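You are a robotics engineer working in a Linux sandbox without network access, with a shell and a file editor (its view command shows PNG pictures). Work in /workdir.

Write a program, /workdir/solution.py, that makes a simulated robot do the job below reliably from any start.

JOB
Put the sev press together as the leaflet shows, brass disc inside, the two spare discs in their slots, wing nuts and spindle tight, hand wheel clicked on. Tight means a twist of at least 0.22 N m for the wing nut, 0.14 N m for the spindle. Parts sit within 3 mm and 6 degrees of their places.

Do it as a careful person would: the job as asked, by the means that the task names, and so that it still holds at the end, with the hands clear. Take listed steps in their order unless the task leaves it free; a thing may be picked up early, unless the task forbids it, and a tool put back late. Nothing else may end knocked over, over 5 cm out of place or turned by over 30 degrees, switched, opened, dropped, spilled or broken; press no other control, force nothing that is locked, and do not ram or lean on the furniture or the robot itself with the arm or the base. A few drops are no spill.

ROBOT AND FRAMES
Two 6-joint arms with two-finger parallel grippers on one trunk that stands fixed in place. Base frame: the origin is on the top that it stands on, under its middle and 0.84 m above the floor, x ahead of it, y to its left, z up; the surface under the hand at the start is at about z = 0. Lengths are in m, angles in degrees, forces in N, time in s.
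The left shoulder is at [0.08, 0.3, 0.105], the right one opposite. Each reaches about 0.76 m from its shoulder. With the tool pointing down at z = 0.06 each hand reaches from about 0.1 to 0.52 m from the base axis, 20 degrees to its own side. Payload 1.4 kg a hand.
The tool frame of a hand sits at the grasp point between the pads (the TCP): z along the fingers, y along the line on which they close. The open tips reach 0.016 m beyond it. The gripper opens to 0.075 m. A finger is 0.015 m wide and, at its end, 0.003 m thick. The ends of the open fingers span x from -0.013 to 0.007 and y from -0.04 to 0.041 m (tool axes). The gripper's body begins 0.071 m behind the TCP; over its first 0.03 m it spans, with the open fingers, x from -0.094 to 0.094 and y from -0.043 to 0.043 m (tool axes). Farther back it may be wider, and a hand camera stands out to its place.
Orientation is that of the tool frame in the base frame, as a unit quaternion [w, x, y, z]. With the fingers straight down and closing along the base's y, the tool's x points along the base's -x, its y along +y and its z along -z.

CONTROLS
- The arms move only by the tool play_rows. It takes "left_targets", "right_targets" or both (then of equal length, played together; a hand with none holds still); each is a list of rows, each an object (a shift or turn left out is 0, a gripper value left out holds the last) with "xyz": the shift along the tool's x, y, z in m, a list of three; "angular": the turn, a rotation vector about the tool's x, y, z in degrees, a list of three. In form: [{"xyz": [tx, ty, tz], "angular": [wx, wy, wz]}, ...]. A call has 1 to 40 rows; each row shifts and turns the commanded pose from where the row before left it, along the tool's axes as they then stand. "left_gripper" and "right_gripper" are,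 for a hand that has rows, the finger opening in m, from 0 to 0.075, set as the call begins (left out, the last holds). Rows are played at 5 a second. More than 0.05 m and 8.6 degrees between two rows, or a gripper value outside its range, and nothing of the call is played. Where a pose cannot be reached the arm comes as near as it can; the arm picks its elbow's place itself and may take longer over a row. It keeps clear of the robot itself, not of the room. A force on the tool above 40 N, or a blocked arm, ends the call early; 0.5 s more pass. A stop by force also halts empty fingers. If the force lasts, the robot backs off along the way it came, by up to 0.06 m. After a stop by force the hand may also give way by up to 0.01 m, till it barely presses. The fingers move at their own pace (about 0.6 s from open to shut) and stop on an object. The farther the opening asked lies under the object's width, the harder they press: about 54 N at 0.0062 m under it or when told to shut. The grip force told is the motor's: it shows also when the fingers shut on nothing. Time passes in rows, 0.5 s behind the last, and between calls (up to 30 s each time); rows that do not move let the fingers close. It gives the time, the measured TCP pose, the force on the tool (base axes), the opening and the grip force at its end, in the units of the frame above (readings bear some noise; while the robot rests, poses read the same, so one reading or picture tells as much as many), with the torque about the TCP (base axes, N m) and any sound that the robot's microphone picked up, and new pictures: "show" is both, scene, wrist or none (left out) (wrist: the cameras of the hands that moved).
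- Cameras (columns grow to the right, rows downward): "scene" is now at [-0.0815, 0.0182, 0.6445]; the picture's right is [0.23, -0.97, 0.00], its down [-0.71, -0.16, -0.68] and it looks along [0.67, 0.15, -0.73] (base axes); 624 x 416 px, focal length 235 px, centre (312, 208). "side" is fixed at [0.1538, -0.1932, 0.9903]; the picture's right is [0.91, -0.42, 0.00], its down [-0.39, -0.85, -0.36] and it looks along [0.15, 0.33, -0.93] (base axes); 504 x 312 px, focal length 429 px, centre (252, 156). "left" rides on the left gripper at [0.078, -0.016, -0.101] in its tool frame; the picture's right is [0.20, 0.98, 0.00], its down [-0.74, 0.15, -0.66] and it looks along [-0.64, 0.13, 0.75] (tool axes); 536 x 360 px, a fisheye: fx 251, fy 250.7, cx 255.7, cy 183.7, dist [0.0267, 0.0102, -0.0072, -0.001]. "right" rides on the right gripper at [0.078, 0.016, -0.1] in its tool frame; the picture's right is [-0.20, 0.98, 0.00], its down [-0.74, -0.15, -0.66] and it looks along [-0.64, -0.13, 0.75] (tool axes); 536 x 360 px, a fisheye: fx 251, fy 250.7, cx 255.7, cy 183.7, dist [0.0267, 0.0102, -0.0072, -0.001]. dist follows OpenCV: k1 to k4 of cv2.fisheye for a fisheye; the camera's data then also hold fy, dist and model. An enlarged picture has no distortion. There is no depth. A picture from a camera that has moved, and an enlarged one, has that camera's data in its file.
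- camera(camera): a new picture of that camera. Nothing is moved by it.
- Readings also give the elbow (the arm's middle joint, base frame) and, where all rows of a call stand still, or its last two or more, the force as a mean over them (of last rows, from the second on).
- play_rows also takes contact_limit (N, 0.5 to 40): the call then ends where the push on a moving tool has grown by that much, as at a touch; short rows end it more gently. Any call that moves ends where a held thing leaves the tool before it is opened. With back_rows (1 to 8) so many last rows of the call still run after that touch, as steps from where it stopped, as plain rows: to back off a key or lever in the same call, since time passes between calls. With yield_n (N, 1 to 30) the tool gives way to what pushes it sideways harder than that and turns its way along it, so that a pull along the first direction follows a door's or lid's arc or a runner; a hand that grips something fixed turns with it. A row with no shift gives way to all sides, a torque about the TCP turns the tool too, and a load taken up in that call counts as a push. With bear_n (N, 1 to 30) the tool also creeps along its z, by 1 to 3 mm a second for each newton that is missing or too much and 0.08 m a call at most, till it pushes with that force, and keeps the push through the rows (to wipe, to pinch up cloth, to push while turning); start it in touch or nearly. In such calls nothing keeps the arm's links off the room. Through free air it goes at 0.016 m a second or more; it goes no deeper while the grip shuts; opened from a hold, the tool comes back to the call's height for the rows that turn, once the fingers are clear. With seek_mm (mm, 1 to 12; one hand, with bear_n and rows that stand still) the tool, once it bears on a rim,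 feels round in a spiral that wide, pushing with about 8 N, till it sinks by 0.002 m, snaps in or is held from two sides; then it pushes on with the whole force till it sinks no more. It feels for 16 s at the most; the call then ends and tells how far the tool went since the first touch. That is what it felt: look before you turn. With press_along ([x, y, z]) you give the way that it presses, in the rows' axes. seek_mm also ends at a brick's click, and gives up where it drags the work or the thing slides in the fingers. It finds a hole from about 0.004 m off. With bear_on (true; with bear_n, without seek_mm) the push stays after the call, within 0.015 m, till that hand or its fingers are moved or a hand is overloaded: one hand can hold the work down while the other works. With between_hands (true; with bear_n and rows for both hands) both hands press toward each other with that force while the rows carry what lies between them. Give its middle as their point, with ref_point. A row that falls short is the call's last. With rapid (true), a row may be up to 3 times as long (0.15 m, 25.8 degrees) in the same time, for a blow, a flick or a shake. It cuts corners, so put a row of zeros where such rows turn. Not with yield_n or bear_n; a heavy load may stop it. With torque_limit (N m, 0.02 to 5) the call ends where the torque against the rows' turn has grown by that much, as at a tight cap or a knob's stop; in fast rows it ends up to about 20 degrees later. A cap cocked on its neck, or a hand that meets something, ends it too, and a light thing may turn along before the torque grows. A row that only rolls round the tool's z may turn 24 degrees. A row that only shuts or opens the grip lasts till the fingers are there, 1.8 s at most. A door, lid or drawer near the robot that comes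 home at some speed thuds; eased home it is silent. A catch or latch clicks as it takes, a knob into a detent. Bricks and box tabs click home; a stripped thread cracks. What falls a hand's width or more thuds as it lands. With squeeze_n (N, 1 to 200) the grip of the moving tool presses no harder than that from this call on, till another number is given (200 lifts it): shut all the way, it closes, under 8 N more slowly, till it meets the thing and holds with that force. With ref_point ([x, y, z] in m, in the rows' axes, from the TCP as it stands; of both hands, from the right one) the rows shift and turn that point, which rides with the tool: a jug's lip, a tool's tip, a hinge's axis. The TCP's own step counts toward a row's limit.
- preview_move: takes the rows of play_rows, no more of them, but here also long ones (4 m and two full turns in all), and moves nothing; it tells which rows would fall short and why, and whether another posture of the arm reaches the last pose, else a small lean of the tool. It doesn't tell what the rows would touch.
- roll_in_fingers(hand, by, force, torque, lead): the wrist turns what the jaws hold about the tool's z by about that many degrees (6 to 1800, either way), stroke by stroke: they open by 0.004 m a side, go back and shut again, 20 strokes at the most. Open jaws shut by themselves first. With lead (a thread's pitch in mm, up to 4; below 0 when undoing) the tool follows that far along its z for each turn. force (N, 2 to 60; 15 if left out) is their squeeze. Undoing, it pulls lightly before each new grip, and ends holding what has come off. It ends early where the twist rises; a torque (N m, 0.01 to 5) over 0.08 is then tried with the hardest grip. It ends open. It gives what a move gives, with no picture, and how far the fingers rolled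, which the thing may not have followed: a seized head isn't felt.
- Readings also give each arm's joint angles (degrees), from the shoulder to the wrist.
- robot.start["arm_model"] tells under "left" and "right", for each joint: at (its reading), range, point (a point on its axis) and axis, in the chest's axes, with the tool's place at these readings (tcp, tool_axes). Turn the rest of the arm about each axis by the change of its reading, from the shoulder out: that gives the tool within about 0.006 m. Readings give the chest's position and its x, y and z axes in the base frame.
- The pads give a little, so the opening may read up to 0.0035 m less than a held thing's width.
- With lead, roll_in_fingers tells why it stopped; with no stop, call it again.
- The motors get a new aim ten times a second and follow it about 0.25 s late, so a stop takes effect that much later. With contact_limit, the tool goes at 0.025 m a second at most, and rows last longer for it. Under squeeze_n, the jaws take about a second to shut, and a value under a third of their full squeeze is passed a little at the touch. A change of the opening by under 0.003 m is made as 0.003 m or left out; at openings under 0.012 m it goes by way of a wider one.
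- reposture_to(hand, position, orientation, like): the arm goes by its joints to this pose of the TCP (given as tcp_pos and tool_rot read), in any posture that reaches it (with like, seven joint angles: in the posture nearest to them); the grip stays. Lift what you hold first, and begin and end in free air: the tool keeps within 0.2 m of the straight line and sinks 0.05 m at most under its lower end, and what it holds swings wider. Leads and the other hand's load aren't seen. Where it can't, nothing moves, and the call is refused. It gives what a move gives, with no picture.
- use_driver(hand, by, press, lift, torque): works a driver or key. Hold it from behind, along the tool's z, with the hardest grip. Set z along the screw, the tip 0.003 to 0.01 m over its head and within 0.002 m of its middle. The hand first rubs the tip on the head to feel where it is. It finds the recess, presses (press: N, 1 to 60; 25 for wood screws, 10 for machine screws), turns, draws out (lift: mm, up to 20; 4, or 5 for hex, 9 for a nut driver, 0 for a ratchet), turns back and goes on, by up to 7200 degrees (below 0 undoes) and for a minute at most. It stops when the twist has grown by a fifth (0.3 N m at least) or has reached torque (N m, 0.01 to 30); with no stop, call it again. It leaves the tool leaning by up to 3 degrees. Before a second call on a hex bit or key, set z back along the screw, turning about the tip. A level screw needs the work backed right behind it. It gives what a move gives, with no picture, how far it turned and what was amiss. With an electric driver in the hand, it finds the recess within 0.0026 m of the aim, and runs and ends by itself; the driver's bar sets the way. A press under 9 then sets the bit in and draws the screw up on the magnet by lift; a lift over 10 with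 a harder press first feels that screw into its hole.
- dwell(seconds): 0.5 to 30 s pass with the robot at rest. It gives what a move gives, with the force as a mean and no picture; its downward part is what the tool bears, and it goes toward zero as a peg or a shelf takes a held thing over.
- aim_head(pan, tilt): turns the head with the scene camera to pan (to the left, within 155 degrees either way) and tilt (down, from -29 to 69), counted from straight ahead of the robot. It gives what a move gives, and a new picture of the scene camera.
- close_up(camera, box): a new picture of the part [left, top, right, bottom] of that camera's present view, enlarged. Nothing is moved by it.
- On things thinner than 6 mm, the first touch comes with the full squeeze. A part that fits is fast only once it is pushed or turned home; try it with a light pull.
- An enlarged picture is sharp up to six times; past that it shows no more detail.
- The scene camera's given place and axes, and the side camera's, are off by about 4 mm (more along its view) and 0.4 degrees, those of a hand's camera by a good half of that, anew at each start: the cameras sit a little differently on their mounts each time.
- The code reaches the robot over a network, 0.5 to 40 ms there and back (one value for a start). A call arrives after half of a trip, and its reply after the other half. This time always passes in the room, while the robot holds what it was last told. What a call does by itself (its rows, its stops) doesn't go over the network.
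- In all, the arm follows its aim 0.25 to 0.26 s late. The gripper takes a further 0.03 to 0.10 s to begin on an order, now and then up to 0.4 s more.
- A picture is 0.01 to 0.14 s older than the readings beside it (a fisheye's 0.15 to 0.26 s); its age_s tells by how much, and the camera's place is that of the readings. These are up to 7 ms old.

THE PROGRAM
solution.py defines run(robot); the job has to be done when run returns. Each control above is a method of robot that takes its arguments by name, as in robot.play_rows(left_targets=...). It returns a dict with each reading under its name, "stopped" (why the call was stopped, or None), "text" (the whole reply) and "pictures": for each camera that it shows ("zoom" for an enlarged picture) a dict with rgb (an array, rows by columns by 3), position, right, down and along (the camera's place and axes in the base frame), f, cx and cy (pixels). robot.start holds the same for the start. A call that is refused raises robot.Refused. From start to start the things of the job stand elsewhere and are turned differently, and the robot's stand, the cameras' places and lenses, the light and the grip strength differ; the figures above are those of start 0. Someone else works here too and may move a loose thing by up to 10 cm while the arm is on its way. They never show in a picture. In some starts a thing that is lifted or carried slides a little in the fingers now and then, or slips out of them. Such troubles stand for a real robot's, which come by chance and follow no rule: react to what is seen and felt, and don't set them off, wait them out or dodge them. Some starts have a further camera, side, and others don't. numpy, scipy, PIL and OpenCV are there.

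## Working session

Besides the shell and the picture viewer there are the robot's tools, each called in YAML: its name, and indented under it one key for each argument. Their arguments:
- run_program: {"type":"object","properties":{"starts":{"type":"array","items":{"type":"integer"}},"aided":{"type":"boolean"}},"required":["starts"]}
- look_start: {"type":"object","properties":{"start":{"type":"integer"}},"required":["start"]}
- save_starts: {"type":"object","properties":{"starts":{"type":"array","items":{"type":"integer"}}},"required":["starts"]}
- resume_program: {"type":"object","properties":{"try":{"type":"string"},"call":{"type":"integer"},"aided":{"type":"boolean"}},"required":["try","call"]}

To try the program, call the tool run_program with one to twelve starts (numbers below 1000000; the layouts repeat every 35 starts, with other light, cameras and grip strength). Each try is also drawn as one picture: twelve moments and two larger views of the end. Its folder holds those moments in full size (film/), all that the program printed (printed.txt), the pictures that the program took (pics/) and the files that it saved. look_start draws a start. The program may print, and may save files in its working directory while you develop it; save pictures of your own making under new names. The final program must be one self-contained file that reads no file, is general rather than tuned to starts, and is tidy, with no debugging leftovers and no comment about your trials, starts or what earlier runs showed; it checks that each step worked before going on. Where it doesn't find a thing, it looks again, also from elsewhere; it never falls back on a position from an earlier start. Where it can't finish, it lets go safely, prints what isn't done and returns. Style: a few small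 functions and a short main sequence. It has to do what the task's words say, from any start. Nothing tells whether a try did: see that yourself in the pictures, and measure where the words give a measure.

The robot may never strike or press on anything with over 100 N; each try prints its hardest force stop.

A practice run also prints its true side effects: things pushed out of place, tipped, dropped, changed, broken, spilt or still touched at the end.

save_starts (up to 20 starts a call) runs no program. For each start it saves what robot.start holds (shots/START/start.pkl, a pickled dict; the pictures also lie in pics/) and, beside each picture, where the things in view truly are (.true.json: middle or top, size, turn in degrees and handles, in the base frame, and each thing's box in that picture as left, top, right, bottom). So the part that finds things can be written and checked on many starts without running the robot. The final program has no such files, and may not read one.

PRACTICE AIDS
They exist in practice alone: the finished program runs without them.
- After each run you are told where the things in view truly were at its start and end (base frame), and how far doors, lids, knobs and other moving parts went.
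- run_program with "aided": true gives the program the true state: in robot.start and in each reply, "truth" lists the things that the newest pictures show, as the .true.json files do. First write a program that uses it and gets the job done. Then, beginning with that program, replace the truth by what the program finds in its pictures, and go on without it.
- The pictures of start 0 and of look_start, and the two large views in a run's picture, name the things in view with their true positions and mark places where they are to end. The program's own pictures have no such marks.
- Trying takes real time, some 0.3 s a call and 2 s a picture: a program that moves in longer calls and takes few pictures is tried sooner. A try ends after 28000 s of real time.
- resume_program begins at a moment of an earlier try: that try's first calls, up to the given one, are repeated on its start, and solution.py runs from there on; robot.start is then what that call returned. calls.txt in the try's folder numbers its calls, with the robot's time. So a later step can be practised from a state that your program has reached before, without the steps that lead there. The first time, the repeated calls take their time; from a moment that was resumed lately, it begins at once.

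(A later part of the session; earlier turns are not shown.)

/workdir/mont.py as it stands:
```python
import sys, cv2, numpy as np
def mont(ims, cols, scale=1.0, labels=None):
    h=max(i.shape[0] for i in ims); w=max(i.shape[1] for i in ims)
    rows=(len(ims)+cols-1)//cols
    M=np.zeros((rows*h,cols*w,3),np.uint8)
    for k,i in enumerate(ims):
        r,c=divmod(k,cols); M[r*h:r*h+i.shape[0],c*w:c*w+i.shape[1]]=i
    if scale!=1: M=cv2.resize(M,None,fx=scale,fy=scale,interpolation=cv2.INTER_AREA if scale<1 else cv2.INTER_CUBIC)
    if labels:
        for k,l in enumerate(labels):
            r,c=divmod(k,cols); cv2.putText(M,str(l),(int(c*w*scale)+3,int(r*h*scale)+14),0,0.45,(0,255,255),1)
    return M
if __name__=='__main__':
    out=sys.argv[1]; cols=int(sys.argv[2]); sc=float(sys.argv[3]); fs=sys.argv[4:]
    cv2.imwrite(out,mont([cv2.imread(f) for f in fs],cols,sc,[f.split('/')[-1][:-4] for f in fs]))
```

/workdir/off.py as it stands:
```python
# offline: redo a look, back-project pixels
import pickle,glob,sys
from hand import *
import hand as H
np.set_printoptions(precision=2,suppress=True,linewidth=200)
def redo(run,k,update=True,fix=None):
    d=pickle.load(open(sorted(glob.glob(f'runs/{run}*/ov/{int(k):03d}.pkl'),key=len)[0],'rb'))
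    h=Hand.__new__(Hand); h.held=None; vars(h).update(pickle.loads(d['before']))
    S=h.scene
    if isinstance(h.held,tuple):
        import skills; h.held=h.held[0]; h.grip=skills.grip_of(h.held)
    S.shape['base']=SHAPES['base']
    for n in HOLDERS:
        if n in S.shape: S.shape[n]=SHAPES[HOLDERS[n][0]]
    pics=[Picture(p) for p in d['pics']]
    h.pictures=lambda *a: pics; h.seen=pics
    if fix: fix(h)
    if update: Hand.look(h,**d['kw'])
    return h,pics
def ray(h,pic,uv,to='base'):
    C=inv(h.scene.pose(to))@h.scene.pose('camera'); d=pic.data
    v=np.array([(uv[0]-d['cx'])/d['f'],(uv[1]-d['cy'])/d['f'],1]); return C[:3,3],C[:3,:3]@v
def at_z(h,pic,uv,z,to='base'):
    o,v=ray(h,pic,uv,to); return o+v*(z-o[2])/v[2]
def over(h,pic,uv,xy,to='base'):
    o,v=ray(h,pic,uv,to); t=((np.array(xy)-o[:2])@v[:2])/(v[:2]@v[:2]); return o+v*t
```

```bash
cd /workdir && cat skills.py; cat dbg.py; cat solution.py
```

```text
from hand import *

# --------------------------------------------------------- finding and taking


class Grip:
    """How a part is taken: a point of the part goes to a spot of the pads, as seen at the part's seat.

    The part looks the same again after a turn by period. On a soft part the fingers shut only so far.
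    """

    def __init__(self, point, yaw, lean, width, spot=(0, 8), tilt=0, squeeze=30, period=10, shut=0):
        self.point, self.width, self.squeeze, self.period, self.shut = np.array(point, float), width, squeeze, period, shut
        self.spot = np.array([spot[0], 0, spot[1]], float)
        self.axes = frame(point, (0, 0, yaw))
        self.tool = tool_pose(point, yaw, lean, tilt) @ frame(-self.spot)


GRIPS = {
    'bowl': Grip((-30, 8, 19), -105, 0, 4, spot=(-3, 8), tilt=15),
    'disc': Grip((0, 0, 40), 0, 0, 3, period=180),
    'spacer': Grip((0, 0, 43), -30, 38, 19.7, spot=(0, 9)),
    'cradle': Grip((-19.8, -19.8, 12), -45, 31, 3.4, spot=(2.3, 11.3), squeeze=45, period=180),
    'brass disc': Grip((0, 0, 1.5), -90, 37, 51, spot=(2, 11), squeeze=20),
    'ring': Grip((0, 0, 2.3), -90, 37, 51, spot=(3, 12), shut=47.5),
    'barrel': Grip((0, 0, 58), -40, 18, 51),
    'piston': Grip((0, 0, 47), -40, 26, 14, spot=(0, 10)),
    'bridge': Grip((0, 0, 14), -62, 27, 25.8, spot=(2, 13), period=180),
    'nut': Grip((0, 0, 7), 0, 28, 14.4, spot=(2, 13), period=180),
    'spindle': Grip((0, 0, 39), -10, 30, 26.7, spot=(0, 9), period=30),
    'wheel': Grip((0, 0, 16), -35, 30, 45, spot=(0, 9), period=45),
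}


def grip_of(name):
    return GRIPS[HOLDERS[name][0]]


def spot_on(scene, name):
    """The middle and the radius of an enlarged picture of a body."""
    corners = np.concatenate([solid.corners for solid in scene.shape[name]])
    centre = (corners.min(0) + corners.max(0)) / 2
    return apply(scene.pose(name), centre), norm(corners - centre, axis=1).max() + 12


def guesses(hand, name, picture, yaws):
    """The likeliest places, round its last one, where a missed thing may stand."""
    scene, was = hand.scene, hand.scene.local[name]
    camera = inv(scene.pose('mat')) @ scene.pose('camera')
    taken = [scene.local[other][:2, 3] for other in HOLDERS
             if other != name and scene.parent[other] == 'mat' and hand.fits.get(other, 0) > PRESENT]
    found = []
    for floor in {floor_at(name, frame(place)) for place in ((0, 0, 0), (999, 0, 0), HOLDERS.get(name, (0,) * 4)[1:])}:
        found += [(score, pose) for score, pose in search(picture, camera, scene.shape[name], raised(was, floor - was[2, 3]), 110, yaws)
                  if abs(floor_at(name, pose) - floor) < 1 and all(norm(pose[:2, 3] - place) > 15 for place in taken)]
    return [pose for _, pose in sorted(found, key=lambda item: -item[0])[:4]]


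def fit_at(hand, name, pose, sigma):
    hand.scene.put(name, 'mat', pose, sigma)
    return hand.look(spot_on(hand.scene, name)).get(name, 0)


def find_again(hand, name):
    """Looks for a missed thing in enlarged pictures: in its old place, shifted, and also turned. Whether it is found."""
    scene, picture, was = hand.scene, hand.seen[0], hand.scene.local[name]
    if name not in hand.lost and fit_at(hand, name, was, STANDING) > PRESENT:
        return True
    period = grip_of(name).period if name in HOLDERS else 60
    for yaws in ((0,), np.arange(-period / 2, period / 2, max(3, 300 / spot_on(scene, name)[1]))):
        tried = [(fit_at(hand, name, pose, MOVED), scene.local[name]) for pose in guesses(hand, name, picture, yaws)]
        fit, pose = max(tried, key=lambda item: item[0], default=(0, was))
        scene.put(name, 'mat', pose if fit > SURE else was, STANDING)
        if fit > SURE:
            hand.lost.discard(name)
            return True
    return False


def locate(hand, name):
    """Makes sure from above where the base and the loose parts stand; for this part, also from other sides."""
    scene = hand.scene
    scene.doubt('base', (0.3, 0.3, 0, 0, 0, 0.2))
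    for view in VIEWS:
        fits = view_from(hand, view, 20)
        unsure = [thing for thing in ('base', *HOLDERS) if scene.parent[thing] == 'mat'
                  and (fits.get(thing, thing != name) < PRESENT or thing in hand.lost)]
        missed = [thing for thing in unsure if not find_again(hand, thing)]
        if name not in missed and 'base' not in missed:
            return
    raise Trouble('not in sight: ' + ', '.join(missed))


def best_turn(scene, name, opening):
    """Of the turns that leave a part looking the same, the one with the most room for the hand."""
    grip, part = grip_of(name), scene.pose(name)
    turns = sorted(range(0, 360, grip.period), key=lambda turn: abs(yaw_of(part @ spin(turn) @ grip.axes)))
    for margin in (14, 9, 5, 2, 0):
        obstacles = Obstacles(scene, opening, margin, without=[name])
        for turn in turns:
            poses = [raised(part @ spin(turn) @ grip.tool, height) for height in (0, 20, 45)]
            if all(map(obstacles.clear_for, poses)) and obstacles.reached(poses):
                return turn
    raise Trouble(f'no room to take the {name}')


def see(hand, name):
    if hand.look(spot_on(hand.scene, name)).get(name, 0) < PRESENT:
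        raise Trouble(f'the {name} is not where it was thought to be')


def pick(hand, name):
    scene, grip = hand.scene, grip_of(name)
    opening = min(grip.width + 16, 75)
    scene.put(name, scene.parent[name], scene.local[name] @ spin(best_turn(scene, name, opening)), STANDING)
    hand.travel(raised(scene.pose(name) @ grip.tool, 45), opening)
    see(hand, name)
    hand.move(raised(scene.pose(name) @ grip.tool, 12), step=12, rest=1)
    see(hand, name)
    hand.approach(scene.pose(name) @ grip.tool, [grip.spot], 0.7, 0.7)
    hand.play([], width=grip.shut, rest=4, squeeze_n=grip.squeeze)
    if not 0.5 * grip.width < hand.width < grip.width + 2.5:
        hand.play([], width=opening, rest=2)
        raise Trouble(f'the fingers have missed the {name}')
    held = inv(hand.pose) @ scene.pose(name)
    held[1, 3] -= apply(held, grip.point)[1]
    hand.held, hand.grip, hand.taken_at = name, grip, scene.pose(name)
    scene.put(name, 'tool', held, (0.4, 0.3, 0.4, 0.7, 1.5, 1), grip.axes)
    hand.look(spot_on(scene, name))
    hand.move(raised(hand.pose, 45), step=12)


def release(hand):
    """Stops pressing and opens the fingers a little."""
    hand.move(hand.pose, touching=True)
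    hand.held = None
    hand.play([], width=hand.grip.width + 8, rest=2, touching=True)


def put_back(hand):
    scene, name = hand.scene, hand.held
    goal = hand.taken_at @ inv(scene.local[name])
    hand.travel(raised(goal, 45))
    hand.look(spot_on(scene, name))
    for height in (28, 14, 1):
        hand.approach(raised(hand.taken_at @ inv(scene.local[name]), height), [scene.local[name][:3, 3]])
    hand.move(raised(hand.pose, -3), touching=True)
    release(hand)
    scene.put(name, 'mat', inv(scene.pose('mat')) @ hand.taken_at, MOVED)


# ------------------------------------------------------------------- placing

class Seat:
    """Where a part ends on the base. Heights of its foot: clear of all, where it starts in, where it is let go."""

    def __init__(self, x, y, z, clear, entry, release, yaw=0, tilt=0, keys=((0, 0, 0),)):
        self.pose, self.clear, self.entry, self.release = frame((x, y, z), (0, 0, yaw)), clear, entry, release
        self.tilt, self.keys = frame(turn=(tilt, 0, 0)), np.array(keys, float)

    def at(self, height):
        return raised(self.pose, height - self.pose[2, 3]) @ self.tilt


HOLES = ((0, POST_Y, 0), (0, -POST_Y, 0))
# In the order of the leaflet.
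SEATS = {
    'bowl': Seat(0, 0, 22, 45, 24, 22),
    'star disc': Seat(-49, 32, 22, 48, 35, 22, yaw=-90, tilt=2),
    'ribbon disc': Seat(-49, -32, 22, 48, 35, 22, yaw=-90, tilt=2),
    'first spacer': Seat(0, -POST_Y, 22, 186, 155, 44),
    'second spacer': Seat(0, POST_Y, 22, 186, 155, 44),
    'cradle': Seat(0, 0, 72, 186, 155, 73, keys=HOLES),
    'brass disc': Seat(0, 0, 77.6, 115, 99, 94.5, tilt=18),
    'ring': Seat(0, 0, 80.6, 115, 99, 94.5, tilt=18),
    'barrel': Seat(0, 0, 83.7, 105, 90.5, 83.7),
    'piston': Seat(0, 0, 80.6, 167, 153, 99),
    'bridge': Seat(0, 0, 155, 188, 176.5, 155, keys=HOLES),
    'first nut': Seat(0, POST_Y, 163.3, 190, 176, 169, yaw=10),
    'second nut': Seat(0, -POST_Y, 163.3, 190, 176, 169, yaw=-10),
    'spindle': Seat(0, 0, 143.5, 185, 173, 153.5),
    'wheel': Seat(0, 0, 191.3, 218, 204, 193),
}


def on_base(scene, name):
    return inv(scene.pose('base')) @ scene.pose(name)


def holding_at(scene, name, height):
    """The tool's pose that puts the held part in line with its seat, its foot at this height."""
    return scene.pose('base') @ SEATS[name].at(height) @ inv(scene.local[name])


def line_up(hand, name, height, within=0.5, aside=(0, 0)):
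    scene = hand.scene
    hand.approach(frame((*aside, 0)) @ holding_at(scene, name, height), apply(scene.local[name], SEATS[name].keys), within)


def look_at_seat(hand, name):
    scene, seat = hand.scene, SEATS[name]
    return hand.look(spot_on(scene, name), (apply(scene.pose('base') @ seat.at(seat.entry), seat.keys[0]), 30))


def bring(hand, name):
    """Carries the held part over its seat."""
    scene, seat = hand.scene, SEATS[name]
    hand.travel(holding_at(scene, name, seat.clear))
    scene.doubt(name, (0.5, 0.2, 0.5, 0.3, 1, 0.5), hand.grip.axes)
    look_at_seat(hand, name)
    line_up(hand, name, seat.clear - 4, 1.3)


def press_in(hand, name, direction):
    """Presses the lined-up part down; if it catches on the rim, slides it to and fro there. Whether it went in."""
    scene, seat, start = hand.scene, SEATS[name], hand.pose
    side = apply(spin(direction), (5, 0, 0))
    sweep = [frame(k * side) @ raised(start, -6) for k in (0, -1, 1, 0)]
    for stops in ([], sweep):
        hand.move(*stops, raised(start, -12), step=2, touching=True, rest=1)
        if on_base(scene, name)[2, 3] < max(seat.entry - 4, (seat.entry + seat.release) / 2):
            return True
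    return False


def insert(hand, name):
    """Lines the held part up over the rim of its seat and lowers it in; if it catches, lifts it and tries again."""
    scene, seat = hand.scene, SEATS[name]
    for count in range(10):
        hand.move(holding_at(scene, name, seat.entry + 8), step=6)
        look_at_seat(hand, name)
        line_up(hand, name, seat.entry + 2, aside=apply(spin(137 * count), (0.5 * np.sqrt(count), 0, 0))[:2])
        if press_in(hand, name, yaw_of(scene.pose(name) @ hand.grip.axes) + 60 * count):
            hand.move(holding_at(scene, name, seat.release - 3), step=8, touching=True, rest=1)
            return
        scene.doubt(name, (0.2, 0.1, 0.2, 0.3, 0.7, 0.3), hand.grip.axes)
    hand.move(holding_at(scene, name, seat.clear), step=8)
    raise Trouble(f'the {name} does not go in')


def dip(hand, name):
    """A flat part as wide as the cup goes in with its far edge first, up to the cup's wall."""
    scene, seat = hand.scene, SEATS[name]
    hand.move(holding_at(scene, name, seat.entry + 4), step=6)
    look_at_seat(hand, name)
    line_up(hand, name, seat.release, aside=(0, 1))
    hand.move(frame((0, -3, 0)) @ hand.pose, touching=True, rest=1)


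def check_seat(hand, name):
    """Lifts the empty hand and looks whether the part sits in its seat."""
    scene, seat = hand.scene, SEATS[name]
    scene.put(name, 'base', seat.pose, (1, 1, 0.5, 1.5, 1.5, 2))
    hand.move(raised(hand.pose, 25), step=8, rest=1)
    see(hand, name)
    off = inv(seat.pose) @ on_base(scene, name)
    if norm(off[:2, 3]) > 2.8 or abs(off[2, 3]) > 2.5 or norm(turn_of(off)[:2]) > 5.5:
        raise Trouble(f'the {name} does not sit right')


def click_on(hand, name):
    """Presses the held part straight down, harder and harder, till it clicks."""
    scene, start, hand.heard = hand.scene, hand.pose, ''
    angles, point = scene.angles + scene.offsets, scene.pose(name)[:3, 3]
    hand.play([], width=0, rest=2, squeeze_n=55, touching=True)
    for force in range(8, 41, 4):
        if 'snap' not in hand.heard:
            hand.move(scene.kinematics.pressing(angles, point, force) @ scene.local['tool'], step=4, rest=1, touching=True)
    hand.move(start, step=8, rest=1, touching=True)
    if 'snap' not in hand.heard:
        hand.move(holding_at(scene, name, SEATS[name].clear), step=8)
        raise Trouble(f'the {name} does not click on')


# ------------------------------------------------------------------ screwing

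# Pitch, the turn after which a grip fits again, the opening that clears the part, and the torque to reach.
THREADS = {'nut': (1, 90, 46, 0.4), 'spindle': (1.5, 30, 40, 0.3)}
THREADED = (0.15, 0.15, 0.6, 0.3, 0.3, 5)


def tool_yaw(hand):
    return yaw_of(hand.pose @ spin(90)) - 90


def round_axis(scene, name, yaw, sink=0):
    """The tool's pose, at any yaw in the room, in the grip of a screw that stands in its thread."""
    grip = grip_of(name)
    return frame(scene.pose(name)[:3, 3] - (0, 0, sink), (0, 0, yaw - yaw_of(grip.axes))) @ grip.tool


def swing(hand, name, start, end, sink=0, **options):
    yaws = np.linspace(start, end, 1 + int(np.ceil(abs(end - start) / 8)))[1:]
    return hand.play([round_axis(hand.scene, name, yaw, sink) for yaw in yaws], **options)


def twist(hand, name, end, sink):
    """Grips the screw and turns it to the end of the stroke, in small steps where it resists. Whether it is tight."""
    torque = THREADS[HOLDERS[name][0]][3]
    stopped = swing(hand, name, tool_yaw(hand), end, sink, width=0, squeeze_n=45, wait=1, rest=1, touching=True,
                    torque_limit=0.6 * torque)
    felt = [hand.reply['left_wrist_torque'][2]]
    if stopped or felt[0] > 0.5 * torque:
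        for yaw in np.arange(tool_yaw(hand), end - 8, -4):
            swing(hand, name, yaw, yaw - 4, sink, rest=2, touching=True)
            felt.append(hand.reply['left_wrist_torque'][2])
            if min(felt[-2:]) > torque:
                return True
    return False


def in_thread(scene, name, height, yaw):
    pose = frame((*SEATS[name].pose[:2, 3], height), (0, 0, yaw - yaw_of(scene.pose('base'))))
    scene.put(name, 'base', pose, THREADED)


def follow_screw(hand, name):
    """Looks how far the screw has got; it may have lagged behind the fingers, or stand at another height."""
    expected = hand.scene.local[name]
    hand.look(spot_on(hand.scene, name))
    if HOLDERS[name][0] == 'nut':
        hand.choose(name, [expected @ spin(lag) for lag in range(0, 40, 8)], THREADED)
    if hand.fits.get(name, 0) < PRESENT + 0.1:
        hand.choose(name, [raised(expected, rise) @ spin(lag) for rise in range(-8, 9, 2) for lag in (0, 12, 24)], THREADED)
    if hand.fits.get(name, 0) < PRESENT - 0.1:
        raise Trouble(f'the {name} is not in its thread')


def screw_down(hand, name):
    """Turns the screw down in strokes about the direction from the shoulder, where the wrist has most room."""
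    scene, seat = hand.scene, SEATS[name]
    pitch, period, opening, _ = THREADS[HOLDERS[name][0]]
    x, y, _ = scene.pose(name)[:3, 3] - scene.kinematics.points[0]
    middle, hand.held = np.degrees(np.arctan2(y, x)), None
    in_thread(scene, name, on_base(scene, name)[2, 3], yaw_of(scene.pose(name)))
    for _ in range(60):
        start, height = tool_yaw(hand), on_base(scene, name)[2, 3]
        tight = twist(hand, name, middle - 47, 2.5 if height > seat.release - 1 else 0.5)
        turn = tool_yaw(hand) - start
        in_thread(scene, name, height + pitch * turn / 360, yaw_of(scene.pose(name)) + turn)
        swing(hand, name, tool_yaw(hand), middle + 44, width=opening, wait=1, rest=1)
        follow_screw(hand, name)
        if tight and on_base(scene, name)[2, 3] < seat.pose[2, 3] + 2:
            hand.move(raised(hand.pose, 25), step=8)
            return
        yaw = middle + 57 - (middle + 57 - yaw_of(scene.pose(name) @ hand.grip.axes)) % period
        if abs(yaw - tool_yaw(hand)) > 5:
            swing(hand, name, tool_yaw(hand), yaw)
        hand.approach(round_axis(scene, name, tool_yaw(hand)), [hand.grip.spot], 1.5, 1.5, 3)
    raise Trouble(f'the {name} does not get tight')


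# ------------------------------------------------------------------- the job

def mount(hand, name):
    kind = HOLDERS[name][0]
    locate(hand, name)
    pick(hand, name)
    bring(hand, name)
    if kind in THREADS:
        insert(hand, name)
        screw_down(hand, name)
        return
    with suppress(Slip):
        (dip if kind in ('brass disc', 'ring') else insert)(hand, name)
        if kind == 'wheel':
            click_on(hand, name)
        release(hand)
    check_seat(hand, name)


def back_off(hand):
    """Sets down what the hand holds where it was taken, and lifts the hand."""
    with suppress(Trouble, hand.robot.Refused):
        if hand.held:
            put_back(hand)
    with suppress(Trouble, hand.robot.Refused):
        if not Obstacles(hand.scene, hand.width, 14).clear_for(hand.pose):
            hand.move(raised(hand.pose, 40), step=10)


def persist(hand, name, tries=4):
    for left in reversed(range(tries)):
        try:
            return mount(hand, name)
        except (Trouble, hand.robot.Refused) as trouble:
            print(f'{name}: {trouble}')
            back_off(hand)
            if not left or hand.held:
                raise


def run(robot):
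    hand, left = Hand(robot), list(SEATS)
    try:
        find_kit(hand)
        gauge_camera(hand)
        survey(hand)
        while left:
            persist(hand, left[0])
            left.pop(0)
        view_from(hand, VIEWS[0])
    except (Trouble, robot.Refused) as trouble:
        print(f'Stopped: {trouble}.')
    print('Not done: ' + ', '.join(left) if left else 'The press is put together.')
# development helpers: overlays, truth comparison, saving state
import pickle, time, sys, os
import hand as H
import skills as K
from skills import *
from mont import mont
np.set_printoptions(precision=2,suppress=True,linewidth=200)
N=[0]; T0=time.time(); CUR=[None]
def overlay(scene,pic,names=None):
    im=pic.data['rgb'][...,::-1].copy(); im=cv2.convertScaleAbs(im,alpha=max(1,95/im.mean()))
    view=inv(scene.pose('camera'))
    for n,(P,_) in scene.visible_edges(pic,names or list(k for k in scene.shape if k!='fingers'),5).items():
        for u,v in (pic.project(apply(view@scene.pose(n),P))-.5).round().astype(int): im[v,u]=(255,0,255)
    return im
def rel(scene,name,to='base'):
    E=inv(scene.pose(to))@scene.pose(name); return np.r_[E[:3,3],turn_of(E)]
def vec(E): return np.r_[E[:3,3],turn_of(E)]
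def state(hand):
    return pickle.dumps({k:v for k,v in vars(hand).items() if k not in('robot','seen','reply')})
def log(*a): print(*a,file=open('trace.txt','a'))
def fmt(v,n=1): return '['+' '.join(f'{x:.{n}f}' for x in v)+']'
_look=Hand.look; _play=Hand.play
def look(self,*a,**k):
    before=state(self); p0=self.pose; f=_look(self,*a,**k); N[0]+=1; os.makedirs('ov',exist_ok=True); S=self.scene; n=CUR[0]
    pickle.dump(dict(before=before,pics=[p.data for p in self.seen],kw=k),open(f'ov/{N[0]:03d}.pkl','wb'))
    who=sys._getframe(1).f_code.co_name; who=sys._getframe(2).f_code.co_name if who in('see','look_at_seat','fit_at') else who
    print(f"look {N[0]} {who} t={self.reply['time']:.0f} d={vec(inv(p0)@self.pose)}",' '.join(f'{n[:3]+n[-2:]}:{v*100:.0f}' for n,v in sorted(f.items())),file=open('looks.txt','a'))
    if n: log(f"   look {N[0]} {who} {n} fit {f.get(n,0):.2f} base {f.get('base',0):.2f} at {fmt(rel(S,n))}", f"inhand {fmt(np.r_[apply(S.local[n],K.grip_of(n).point)-K.grip_of(n).spot,turn_of(S.local[n]@K.grip_of(n).tool)])}" if S.parent[n]=='tool' else '')
    return f
def play(self,poses,width=None,rest=0,**k):
    st='RAISED'
    try: st=_play(self,poses,width,rest,**k)
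    finally:
        S=self.scene; r=self.reply; n=self.held or 'tool'
        who=sys._getframe(1).f_code.co_name; who=sys._getframe(2).f_code.co_name if who in('move','swing') else who
        log(f"#{self.robot.n} t{r['time']:.0f} {who} n{len(poses)} {n} {fmt(rel(S,n))} miss {fmt((self.pose-poses[-1])[:3,3]) if len(poses) else ''} w{self.width:.1f}/{r['left_grip_force']:.0f} F{fmt(r['left_wrist_force'])} Tz{r['left_wrist_torque'][2]}",(st or '')[:60],r['stopped'] if st=='RAISED' else '',r.get('heard',''))
    if st and 'torque grew' not in st: print('STOP',self.robot.n,st[:90])
    return st
class Proxy:
    def __init__(s,r,n=0): s.r=r; s.n=n; s.truth=None; s.start=r.start; s.Refused=r.Refused
    def __getattr__(s,k):
        def f(**a):
            s.n+=1; r=getattr(s.r,k)(**a)
            if r.get('truth') and k=='camera': s.truth=r['truth']
            return r
        return f
def checkpoint(h,name):
    CUR[0]=name; pickle.dump((h.robot.n,N[0],state(h)),open(f'ck_{name}.pkl','wb')); log('=====',name,h.robot.n,f'real {time.time()-T0:.0f}')
def restore(robot,path):
    n,N[0],st=pickle.load(open(path,'rb')); h=Hand.__new__(Hand); h.lost=set(); vars(h).update(pickle.loads(st)); h.robot=Proxy(robot,n); h.reply=robot.start
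    for k in HOLDERS: h.scene.shape[k]=SHAPES[HOLDERS[k][0]]
    return h
_persist=K.persist
def persist(h,name):
    checkpoint(h,name); _persist(h,name); line=f"{name} #{h.robot.n} t{h.reply['time']:.0f} {fmt(rel(h.scene,name))} {h.fits.get(name,0):.2f}"; log('DONE',line)
    if h.robot.truth: log('TRUTH',[(t['name'],t['centre'],t['foot_top_z'],t['tilt']) for t in h.robot.truth if t.get('tilt')])
def install():
    Hand.look=look; Hand.play=play; K.persist=persist
def go(robot,FROM=None,FIRST='bowl',LAST='wheel'):
    install()
    if not FROM and LAST=='wheel': return K.run(Proxy(robot))
    if FROM: h=restore(robot,f'/workdir/runs/{FROM}/ck_{FIRST}.pkl')
    else: h=Hand(Proxy(robot)); find_kit(h); gauge_camera(h); survey(h)
    L=list(SEATS)
    for n in L[L.index(FIRST):L.index(LAST)+1]: persist(h,n)
    checkpoint(h,L[min(L.index(LAST)+1,14)])
import sys; sys.path.insert(0,'/workdir')
import dbg
def run(robot): dbg.go(robot,'024_start9','ring','bridge')
```

```bash
cd /workdir && cat t23.py; cat t12.py; cat runs/025_start9/trace.txt | head -60; ls runs/025_start9/ov; grep -n -A25 '===== ring' runs/024_start9/trace.txt | head -60
```

```text
# overlay at high magnification: python t23.py run:look:idx[:x0,y0,size] ...
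from off import *
import dbg; Hand.look=dbg._look
ims=[]
for a in sys.argv[1:]:
    run,k,i,*box=a.split(':'); h,p=redo(run,k); pic=p[int(i)]; S=h.scene
    x0,y0,w=map(int,box[0].split(',')) if box else (0,0,pic.size.max())
    f=600/w; im=pic.data['rgb'][y0:y0+w,x0:x0+w,::-1].copy(); im=cv2.convertScaleAbs(im,alpha=max(1,110/im.mean())); im=cv2.resize(im,None,fx=f,fy=f,interpolation=cv2.INTER_CUBIC)
    view=inv(S.pose('camera'))
    for n,(P,_) in S.visible_edges(pic,[n for n in S.shape if n!='fingers'],5).items():
        for u,v in ((pic.project(apply(view@S.pose(n),P))-(x0,y0))*f-.5).round().astype(int):
            if u>=0 and v>=0: im[v:v+2,u:u+2]=(0,255,0)
    ims.append(im)
cv2.imwrite('tmp/a.png',dbg.mont(ims,2))
import pickle,sys,cv2,numpy as np
from mont import mont
ims=[]
for a in sys.argv[2:]:
    run,k,i=a.split(':')
    import glob
    d=pickle.load(open(sorted(glob.glob(f'runs/{run}*/ov/{int(k):03d}.pkl'),key=len)[0],'rb'))
    im=d['pics'][int(i)]['rgb'][...,::-1].copy()
    im=cv2.convertScaleAbs(im,alpha=max(1,110/im.mean()))
    ims.append(cv2.resize(im,None,fx=float(sys.argv[1]),fy=float(sys.argv[1]),interpolation=cv2.INTER_CUBIC))
cv2.imwrite('tmp/a.png',mont(ims,min(len(ims),2)))
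===== ring 278 real 345
#279 t258 travel n11 tool [-100.0 139.1 179.8 29.9 167.4 -3.1] miss [-0.1 -0.6 -0.3] w19.9/0 F[-0.2 0.4 -0.4] Tz0.02   
   look 54 view_from ring fit 0.77 base 0.60 at [37.0 235.0 15.9 0.1 -0.1 0.0] 
#281 t261 travel n7 tool [36.2 238.0 75.6 36.9 139.0 -11.8] miss [3.4 0.8 1.0] w66.6/0 F[-1.0 0.3 0.7] Tz0.03   
   look 55 pick ring fit 0.93 base 0.57 at [36.8 235.2 15.8 0.1 -0.0 60.0] 
#284 t262 pick n3 tool [31.0 237.3 41.7 37.1 139.0 -12.5] miss [-1.6 -0.4 0.1] w66.6/0 F[-0.1 -0.7 0.4] Tz-0.02   
   look 56 pick ring fit 0.88 base 0.64 at [37.0 235.2 15.8 0.1 0.0 60.0] 
#287 t263 approach n1 tool [31.8 237.2 35.1 37.1 139.4 -12.7] miss [-0.8 -0.3 0.8] w66.6/0 F[-0.4 0.7 2.5] Tz0.02   
#288 t264 approach n1 tool [33.1 238.4 31.1 36.9 139.4 -12.6] miss [0.3 0.9 -0.6] w66.6/0 F[-0.4 0.2 0.3] Tz0.04   
#289 t265 approach n1 tool [33.2 237.4 30.2 37.0 139.3 -12.6] miss [0.3 -0.2 0.1] w66.6/0 F[0.2 0.2 0.4] Tz0.01   
#290 t266 approach n1 tool [32.9 237.1 29.4 37.4 139.1 -12.6] miss [-0.0 -0.5 -0.4] w66.6/0 F[-0.8 0.9 0.1] Tz0.05   
#291 t267 pick n0 tool [33.0 237.9 28.7 37.4 138.9 -12.7] miss  w47.8/1 F[-0.7 -0.4 0.8] Tz0.01   
   look 57 pick ring fit 0.59 base 0.62 at [37.5 235.0 15.3 -0.2 0.6 60.0] inhand [-0.4 -0.0 -0.4 0.1 0.2 -0.4]
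#294 t269 pick n4 ring [36.9 235.5 58.6 0.1 1.0 59.9] miss [-0.4 0.5 -1.7] w47.6/0 F[0.1 -0.6 -1.2] Tz0.03   
#295 t274 travel n18 ring [0.0 -0.7 117.2 17.9 -0.6 0.3] miss [-0.1 -0.7 2.2] w47.6/0 F[-2.7 1.8 -0.8] Tz-0.01   
   look 58 bring ring fit 0.16 base 0.79 at [-0.2 0.2 116.8 17.6 -0.8 0.4] inhand [-0.0 0.0 -0.2 0.1 -0.3 -0.3]
#299 t275 approach n1 ring [0.4 0.5 114.0 17.9 -0.2 -0.1] miss [0.4 0.5 0.7] w47.6/0 F[-2.2 2.1 -1.9] Tz0.04   
#300 t276 approach n1 ring [0.8 -0.7 113.4 17.7 -0.3 -0.0] miss [0.8 -0.7 1.2] w47.6/0 F[0.2 0.4 0.6] Tz-0.02   
#301 t277 approach n1 ring [-0.4 0.4 110.2 17.9 -0.1 -0.1] miss [-0.4 0.4 -1.8] w47.6/0 F[0.6 0.4 0.2] Tz0.02   
#302 t278 dip n2 ring [0.0 -0.3 103.1 17.9 -0.1 -0.1] miss [0.0 -0.2 0.1] w47.6/0 F[0.8 -0.2 0.8] Tz0.03   
   look 59 dip ring fit 0.48 base 0.77 at [0.5 9.0 96.3 1.1 -3.3 0.0] inhand [11.8 0.1 3.1 -2.7 -17.1 1.0]
#306 t279 approach n2 ring [-1.4 2.5 94.6 16.2 0.3 0.0] miss [-1.4 0.7 -0.6] w47.6/0 F[-2.1 1.7 -1.4] Tz-0.05   
#307 t280 approach n1 ring [0.7 -0.0 94.7 17.8 -0.2 -0.0] miss [0.8 -1.1 0.2] w47.6/0 F[-2.8 2.8 -1.8] Tz-0.03   
#308 t281 approach n1 ring [1.3 0.3 95.0 17.7 -0.1 -0.0] miss [1.2 -0.5 0.4] w47.6/0 F[0.7 -0.2 0.2] Tz0.02   
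#309 t281 approach n1 ring [0.9 0.6 93.1 17.8 -0.0 0.1] miss [0.8 -0.3 -1.6] w47.6/0 F[1.7 -1.4 0.2] Tz0.03   
#310 t282 approach n1 ring [-0.1 0.9 93.5 17.8 0.0 -0.1] miss [-0.3 -0.0 -0.4] w47.6/0 F[1.2 -1.1 0.7] Tz-0.01   
#311 t283 approach n1 ring [0.0 1.0 93.3 17.8 0.0 -0.1] miss [-0.0 0.0 -0.8] w47.5/0 F[0.0 -0.8 1.0] Tz0.03   
#312 t284 approach n1 ring [-0.8 1.9 93.5 17.9 0.2 0.1] miss [-0.8 0.8 -0.5] w47.6/0 F[0.4 -0.6 -0.1] Tz0.01   
#313 t284 dip n1 ring [-0.5 -0.3 95.6 17.6 -0.1 -0.0] miss [0.3 0.9 2.2] w47.6/0 F[-0.1 0.1 -1.0] Tz-0.02   
#314 t285 release n1 ring [-0.4 -0.0 97.6 17.6 -0.1 0.1] miss [0.2 0.3 2.0] w47.6/0 F[-0.3 0.6 0.1] Tz0.0   
#315 t286 release n0 tool [0.7 -14.8 115.4 -126.3 -127.7 5.5] miss  w58.6/0 F[-0.4 -0.1 0.2] Tz-0.02   
#316 t288 check_seat n4 tool [0.1 -13.8 133.8 126.4 127.8 -5.6] miss [-0.6 0.9 -6.6] w58.6/0 F[3.4 -4.1 1.3] Tz0.05 out of reach  
   look 60 check_seat ring fit 0.23 base 0.67 at [1.4 -1.0 81.0 -1.4 -1.3 -0.1] 
#319 t291 travel n12 tool [-100.0 140.6 179.4 29.2 167.1 -2.8] miss [-0.2 0.8 -0.6] w19.6/0 F[-1.4 -0.6 0.6] Tz-0.03   
   look 61 view_from ring fit 0.31 base 0.61 at [1.4 -1.0 81.0 -1.4 -1.3 -0.1] 
#321 t292 travel n1 tool [-100.4 140.1 179.1 29.5 167.6 -2.5] miss [-0.8 0.1 -0.9] w19.6/0 F[-0.2 0.3 0.1] Tz0.03   
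   look 62 view_from ring fit 0.30 base 0.59 at [1.4 -1.0 81.0 -1.4 -1.3 -0.2] 
#323 t294 travel n1 tool [-99.4 139.2 180.8 30.0 167.4 -2.4] miss [0.1 -1.0 0.8] w19.6/0 F[-0.2 0.0 0.0] Tz0.04   
   look 63 view_from ring fit 0.31 base 0.59 at [1.4 -1.0 81.0 -1.4 -1.2 -0.2] 
054.pkl
055.pkl
056.pkl
057.pkl
058.pkl
059.pkl
060.pkl
061.pkl
062.pkl
063.pkl
231:===== ring 278 real 445
232-#279 t259 travel n11 tool [-99.7 139.4 180.3 29.9 167.4 -3.3] miss [0.2 -0.3 0.2] w19.9/0 F[-0.1 -0.6 -1.3] Tz-0.03   
233-   look 54 view_from ring fit 0.77 base 0.60 at [37.0 235.0 15.9 0.1 -0.1 0.0] 
234-#281 t261 travel n7 tool [35.1 238.7 73.2 37.2 139.0 -11.9] miss [2.5 1.4 0.2] w66.6/0 F[1.2 0.5 0.2] Tz0.0   
235-   look 55 pick ring fit 0.93 base 0.58 at [36.7 235.5 15.8 0.1 -0.0 60.0] 
236-#284 t263 pick n3 tool [30.9 237.4 40.2 37.1 138.8 -12.4] miss [-1.4 -0.7 0.3] w66.6/0 F[0.7 0.5 1.3] Tz0.02   
237-   look 56 pick ring fit 0.87 base 0.62 at [36.9 235.4 15.8 0.0 0.0 60.0] 
238-#287 t264 approach n1 tool [32.3 238.0 34.3 37.2 138.7 -12.4] miss [-0.0 0.1 1.6] w66.6/0 F[1.2 -0.5 0.7] Tz-0.01   
239-#288 t264 approach n1 tool [32.7 238.0 29.7 37.2 138.7 -12.3] miss [0.2 0.1 -0.7] w66.6/0 F[0.3 -0.2 -0.1] Tz0.02   
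240-#289 t265 approach n1 tool [33.3 237.8 28.4 37.2 138.7 -12.2] miss [0.8 -0.0 -0.1] w66.6/0 F[0.1 0.6 0.8] Tz0.03   
241-#290 t266 approach n1 tool [31.9 238.2 27.3 37.0 138.9 -12.2] miss [-0.7 0.3 -0.7] w66.6/0 F[0.3 0.4 1.0] Tz0.04   
242-#291 t267 approach n1 tool [32.1 238.0 27.4 37.2 138.8 -12.3] miss [-0.4 0.1 0.1] w66.6/0 F[-0.1 0.0 -0.3] Tz-0.04   
243-#292 t270 pick n0 tool [35.2 237.4 30.3 36.7 137.9 -12.4] miss  w41.2/5 F[-1.8 -0.1 3.2] Tz0.17   
244-   look 57 pick ring fit 0.42 base 0.67 at [37.5 235.9 15.5 0.2 0.5 60.0] inhand [3.8 0.2 0.4 0.5 1.5 -0.0]
245-#295 t272 pick n4 tool [31.7 237.7 64.5 36.7 139.0 -12.6] miss [-3.5 0.6 -10.5] w24.4/0 F[0.8 -0.7 0.2] Tz0.0 RAISED stopped in row 4 (left hand): the held thing left the tool; the commanded pose is now the measured one 
246-#296 t273 back_off n4 tool [31.8 238.3 103.4 37.0 139.3 -12.7] miss [0.1 0.5 -1.1] w1.7/0 F[-2.5 0.5 -1.0] Tz0.02   
247-#297 t275 travel n7 tool [-101.0 139.2 178.9 29.7 167.1 -2.9] miss [-1.2 -0.9 -1.2] w20.0/0 F[-0.1 0.3 -1.2] Tz-0.01   
248-   look 58 view_from ring fit 0.51 base 0.61 at [36.6 237.5 8.1 0.0 -0.0 60.0] 
249-#299 t277 back_off n4 tool [-99.7 139.3 215.1 29.6 167.2 -2.9] miss [0.9 -0.5 -4.0] w20.0/0 F[-0.6 0.9 -1.3] Tz-0.02 out of reach  
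250-#300 t278 travel n2 tool [-100.1 139.8 180.0 29.6 167.5 -2.7] miss [-0.5 -0.4 -0.0] w20.0/0 F[0.2 -0.3 0.0] Tz-0.02   
251-   look 59 view_from ring fit 0.57 base 0.60 at [37.3 237.7 8.1 0.0 -0.0 60.0] 
252-#302 t280 back_off n4 tool [-99.3 139.4 214.0 29.8 167.0 -3.0] miss [0.8 -0.6 -6.1] w20.0/0 F[-0.1 0.1 -0.6] Tz0.03 out of reach  
253-#303 t281 travel n2 tool [-98.3 140.3 180.3 29.2 167.7 -2.5] miss [1.2 0.1 0.3] w20.0/0 F[0.2 -1.0 -0.4] Tz-0.02   
254-   look 60 view_from ring fit 0.56 base 0.60 at [37.5 237.8 8.1 0.0 -0.0 60.2] 
255-#305 t283 back_off n4 tool [-99.1 140.1 212.9 29.5 167.5 -2.3] miss [-0.6 -0.1 -7.4] w20.0/0 F[2.1 -0.3 1.8] Tz-0.04 out of reach  
```

```bash
cd /workdir && cat plan.py; cat t26.py; cat t31.py; ls shots | head; ls shots/0; python3 -c "
import json
d=json.load(open('shots/0/pics/000_scene.true.json')) if __import__('os').path.exists('shots/0/pics/000_scene.true.json') else None
print(json.dumps(d)[:3000])"
```

```text
# offline feasibility of grips with the run-time obstacle map
import pickle,json
from skills import *
np.set_printoptions(precision=1,suppress=True,linewidth=200)
LAYS=[]
for s in range(35):
    b=json.load(open(f'shots/{s}/pics/000_scene.true.json'))['things'][0]
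    LAYS.append(frame((b["centre"][0]*1000,b["centre"][1]*1000,0),(0,0,b["yaw"]+90))@frame((7.6,0,0)))
P=np.array([[*L[:2,3],yaw_of(L)] for L in LAYS])
EXT=[LAYS[i] for i in sorted({*P.argmin(0),*P.argmax(0),np.hypot(P[:,0]-60,P[:,1]-300).argmax()})]
WALLY=355; KEEP_OUT=FLOUR_BOWL+LEAFLET+[Solid(rect(-600,600,WALLY,700),0,900)]
KIN=Kinematics(pickle.load(open('shots/0/start.pkl','rb')))
def scene_for(name,L):
    S=Scene(KIN,['mat','base',*HOLDERS]); S.put('mat',None,L,STANDING); S.put('base','mat',np.eye(4),STANDING); S.shape.update(mat=SHAPES['mat'],base=SHAPES['base']); done=True
    for n,(k,*p) in HOLDERS.items():
        done=done and n!=name; S.put(n,'base',SEATS[n].pose if done else frame(p),STANDING); S.shape[n]=SHAPES[k]
    return S
class Room:
    def __init__(s,name,width,skip=()):
        s.name=name; s.S=scene_for(name,np.eye(4)); s.pts=cloud(gripper_shape(width)+CAMERA_BODY)
        s.obs=[(n,s.S.pose(n),sol) for n in s.S.shape if n not in(name,'mat',*skip) for sol in s.S.shape[n]]+[('wall',np.eye(4),k) for k in KEEP_OUT]
    def gap(s,T):
        X=apply(T,s.pts); best=(X[:,2].min()-8+5,'floor')
        for n,p,sol in s.obs:
            Q=apply(inv(p),X); Q=Q[norm(Q-sol.centre,axis=1)<sol.radius+30]
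            if len(Q):
                d=(Q@sol.planes[:,:3].T+sol.planes[:,3]).max(1)
                for h in sol.holes[:1]: d=np.maximum(d,-(Q@h[:,:3].T+h[:,3])[:,np.abs(h[:,2])<.5].max(1))
                best=min(best,(d.min(),n))
        return best
    def reach(s,T):
        out=(99,0)
        for L in EXT:
            q=KIN.inverse(L@T)
            if q is None: return (-99,0)
            m=np.minimum(q-KIN.range[:,0],KIN.range[:,1]-q); wall=WALLY-45-apply(inv(L),KIN.motors(q))[:,1].max()
            out=min(out,(m.min(),m.argmin()+1),(wall/2,9))
        return out
    def text(s,T,up):
        g=min(s.gap(T),s.gap(raised(T,up/2)),s.gap(raised(T,up))); r=min(s.reach(T),s.reach(raised(T,up))); return f'{g[0]:.0f}{g[1][:4]}/r{r[0]:.0f}j{r[1]}'+('*' if g[0]>4 and r[0]>3 else ''),min(g[0],r[0]*1.5)
def table(name,grips,low=None,only=-99,skip=()):
    seat=SEATS[name]; w=grips[0][1].width; A=Room(name,min(w+14,75)); B=Room(name,min(w+8,75),skip)
    for label,g in grips:
        b=B.text(seat.at(low or seat.release)@g.tool,seat.clear-(low or seat.release))
        if b[1]<only: continue
        a=max([A.text(frame(HOLDERS[name][1:])@spin(t)@g.tool,45)+(t,) for t in g.turns if abs(yaw_of(spin(t)@g.axes))<120 and (len(g.turns)<20 or t%20==0)],key=lambda x:min(x[1],12),default=('-',-99,0))
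        if a[1]>=only: print(label,'pick',a[0],'turn',a[2],'place',b[0],flush=True)
from plan import *
import time
WALL=[445,560,536,454,462,446,551,515,438,441,559,481,568,553,557,577,551,499,488,443,550,494,563,558,549,494,463,444,557,544,564,572,561,442,554]
def sc(name,i):
    S=scene_for(name,LAYS[i]); S.wall=min(WALL[i],LAYS[i][1,3]+385); S.put('camera','tool',np.eye(4),(1,)*6); return S
if __name__=='__main__':
  import sys
  for name in sys.argv[1:] or SEATS:
    out=[]
    for i in (0,2,3,8,9,10,11,12,13,15,18,19,29,33):
        S=sc(name,i); g=grip_of(name); w=min(g.width+16,75)
        try:
            t=best_turn(S,name,w); T=S.pose(name)@spin(t)@g.tool
            m=max([m for m in (14,9,5,2,0) if Obstacles(S,w,m,[name]).clear_for(T)]); out.append(f'{yaw_of(spin(t)@g.axes):.0f}/{m}')
        except Trouble: out.append('NO')
    print(name,*out,flush=True)
from t26 import *
for name,z,w in (('first nut',165,48),('second nut',165,48),('spindle',143,42),('spindle',168,42)):
  for lean in (24,28,32,36,40):
    out=[]
    for i in (0,2,3,9,10,11,12,13,15,29,33):
        S=sc(name,i); S.put(name,'base',raised(SEATS[name].pose,z-SEATS[name].pose[2,3]),STANDING); g=grip_of(name)
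        O=Obstacles(S,w,4,[name]); A=frame(S.pose(name)[:3,3]); ok=[]
        for y in range(-140,80,5):
            T=A@tool_pose(g.point,y,lean)@frame(-g.spot); ok.append(O.clear_for(T) and O.reached([T]))
        Y=np.arange(-140,80,5)[np.array(ok)]
        out.append(f'{Y.min()}..{Y.max()}'+('!' if (np.diff(Y)>5).any() else '') if len(Y) else 'NO')
    print(name,z,lean,*out,flush=True)
0
1
10
11
12
13
14
15
16
17
pics
start.pkl
{"time_s": 0.0, "things": [{"name": "press base", "centre": [0.369, 0.083, 0.092], "size": [0.17, 0.115, 0.169], "yaw": -90.0, "tilt": 0, "foot_top_z": [0.008, 0.177], "box": [296, 197, 354, 259]}, {"name": "catch bowl", "centre": [0.256, 0.377, 0.021], "size": [0.072, 0.07, 0.027], "yaw": -90.0, "tilt": 0, "foot_top_z": [0.008, 0.035], "box": [222, 236, 236, 259]}, {"name": "black spacer", "centre": [0.341, 0.382, 0.033], "size": [0.02, 0.019, 0.05], "yaw": -90.0, "tilt": 0, "foot_top_z": [0.008, 0.058], "box": [230, 218, 240, 232]}, {"name": "black spacer", "centre": [0.341, 0.327, 0.033], "size": [0.02, 0.019, 0.05], "yaw": -90.0, "tilt": 0, "foot_top_z": [0.008, 0.058], "box": [246, 220, 255, 235]}, {"name": "disc cradle", "centre": [0.491, 0.318, 0.026], "size": [0.152, 0.06, 0.019], "yaw": -90.0, "tilt": 0, "foot_top_z": [0.016, 0.035], "box": [251, 191, 290, 206]}, {"name": "brass sev disc", "centre": [0.413, 0.388, 0.018], "size": [0.051, 0.051, 0.003], "yaw": -90.0, "tilt": 0, "foot_top_z": [0.016, 0.019], "box": [236, 206, 251, 218]}, {"name": "steel star disc", "centre": [0.418, 0.218, 0.033], "size": [0.051, 0.051, 0.003], "yaw": -180.0, "tilt": 90, "foot_top_z": [0.006, 0.061], "box": [287, 208, 292, 223]}, {"name": "copper ribbon disc", "centre": [0.418, 0.258, 0.033], "size": [0.051, 0.051, 0.003], "yaw": -180.0, "tilt": 90, "foot_top_z":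 [0.006, 0.061], "box": [275, 207, 281, 221]}, {"name": "red sealing ring", "centre": [0.413, 0.318, 0.018], "size": [0.051, 0.051, 0.004], "yaw": -90.0, "tilt": 0, "foot_top_z": [0.016, 0.02], "box": [255, 209, 269, 221]}, {"name": "brass barrel", "centre": [0.256, 0.277, 0.043], "size": [0.051, 0.051, 0.069], "yaw": -90.0, "tilt": 0, "foot_top_z": [0.008, 0.077], "box": [243, 237, 265, 264]}, {"name": "piston", "centre": [0.249, 0.2, 0.035], "size": [0.042, 0.042, 0.054], "yaw": -90.0, "tilt": 0, "foot_top_z": [0.008, 0.062], "box": [272, 252, 286, 270]}, {"name": "top bridge", "centre": [0.492, 0.088, 0.025], "size": [0.152, 0.052, 0.018], "yaw": -90.0, "tilt": 0, "foot_top_z": [0.016, 0.034], "box": [309, 203, 352, 216]}, {"name": "wing nut", "centre": [0.25, 0.057, 0.018], "size": [0.035, 0.015, 0.021], "yaw": 0.0, "tilt": 0, "foot_top_z": [0.008, 0.029], "box": [324, 265, 329, 277]}, {"name": "wing nut", "centre": [0.25, 0.007, 0.018], "size": [0.035, 0.015, 0.021], "yaw": 0.0, "tilt": 0, "foot_top_z": [0.008, 0.029], "box": [341, 268, 346, 280]}, {"name": "spindle", "centre": [0.341, 0.267, 0.039], "size": [0.028, 0.028, 0.061], "yaw": -90.0, "tilt": 0, "foot_top_z": [0.009, 0.07], "box": [262, 223, 272, 233]}, {"name": "black hand wheel", "centre": [0.25, 0.124, 0.02], "size": [0.045, 0.045, 0.023], "yaw": -90.0, "tilt": 0, "foot_top_z": [0.008, 0.031], "box": [296, 258, 312, 274]}]}
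```

```bash
cd /workdir && python3 t12.py 1.3 025:56:0 025:56:1 025:57:0 025:57:1 && cp tmp/a.png tmp/b.png && python3 t12.py 1.3 024_start9:56:1 024_start9:57:1 024_start9:57:0 024_start9:58:0
```

```text
(no output)
```

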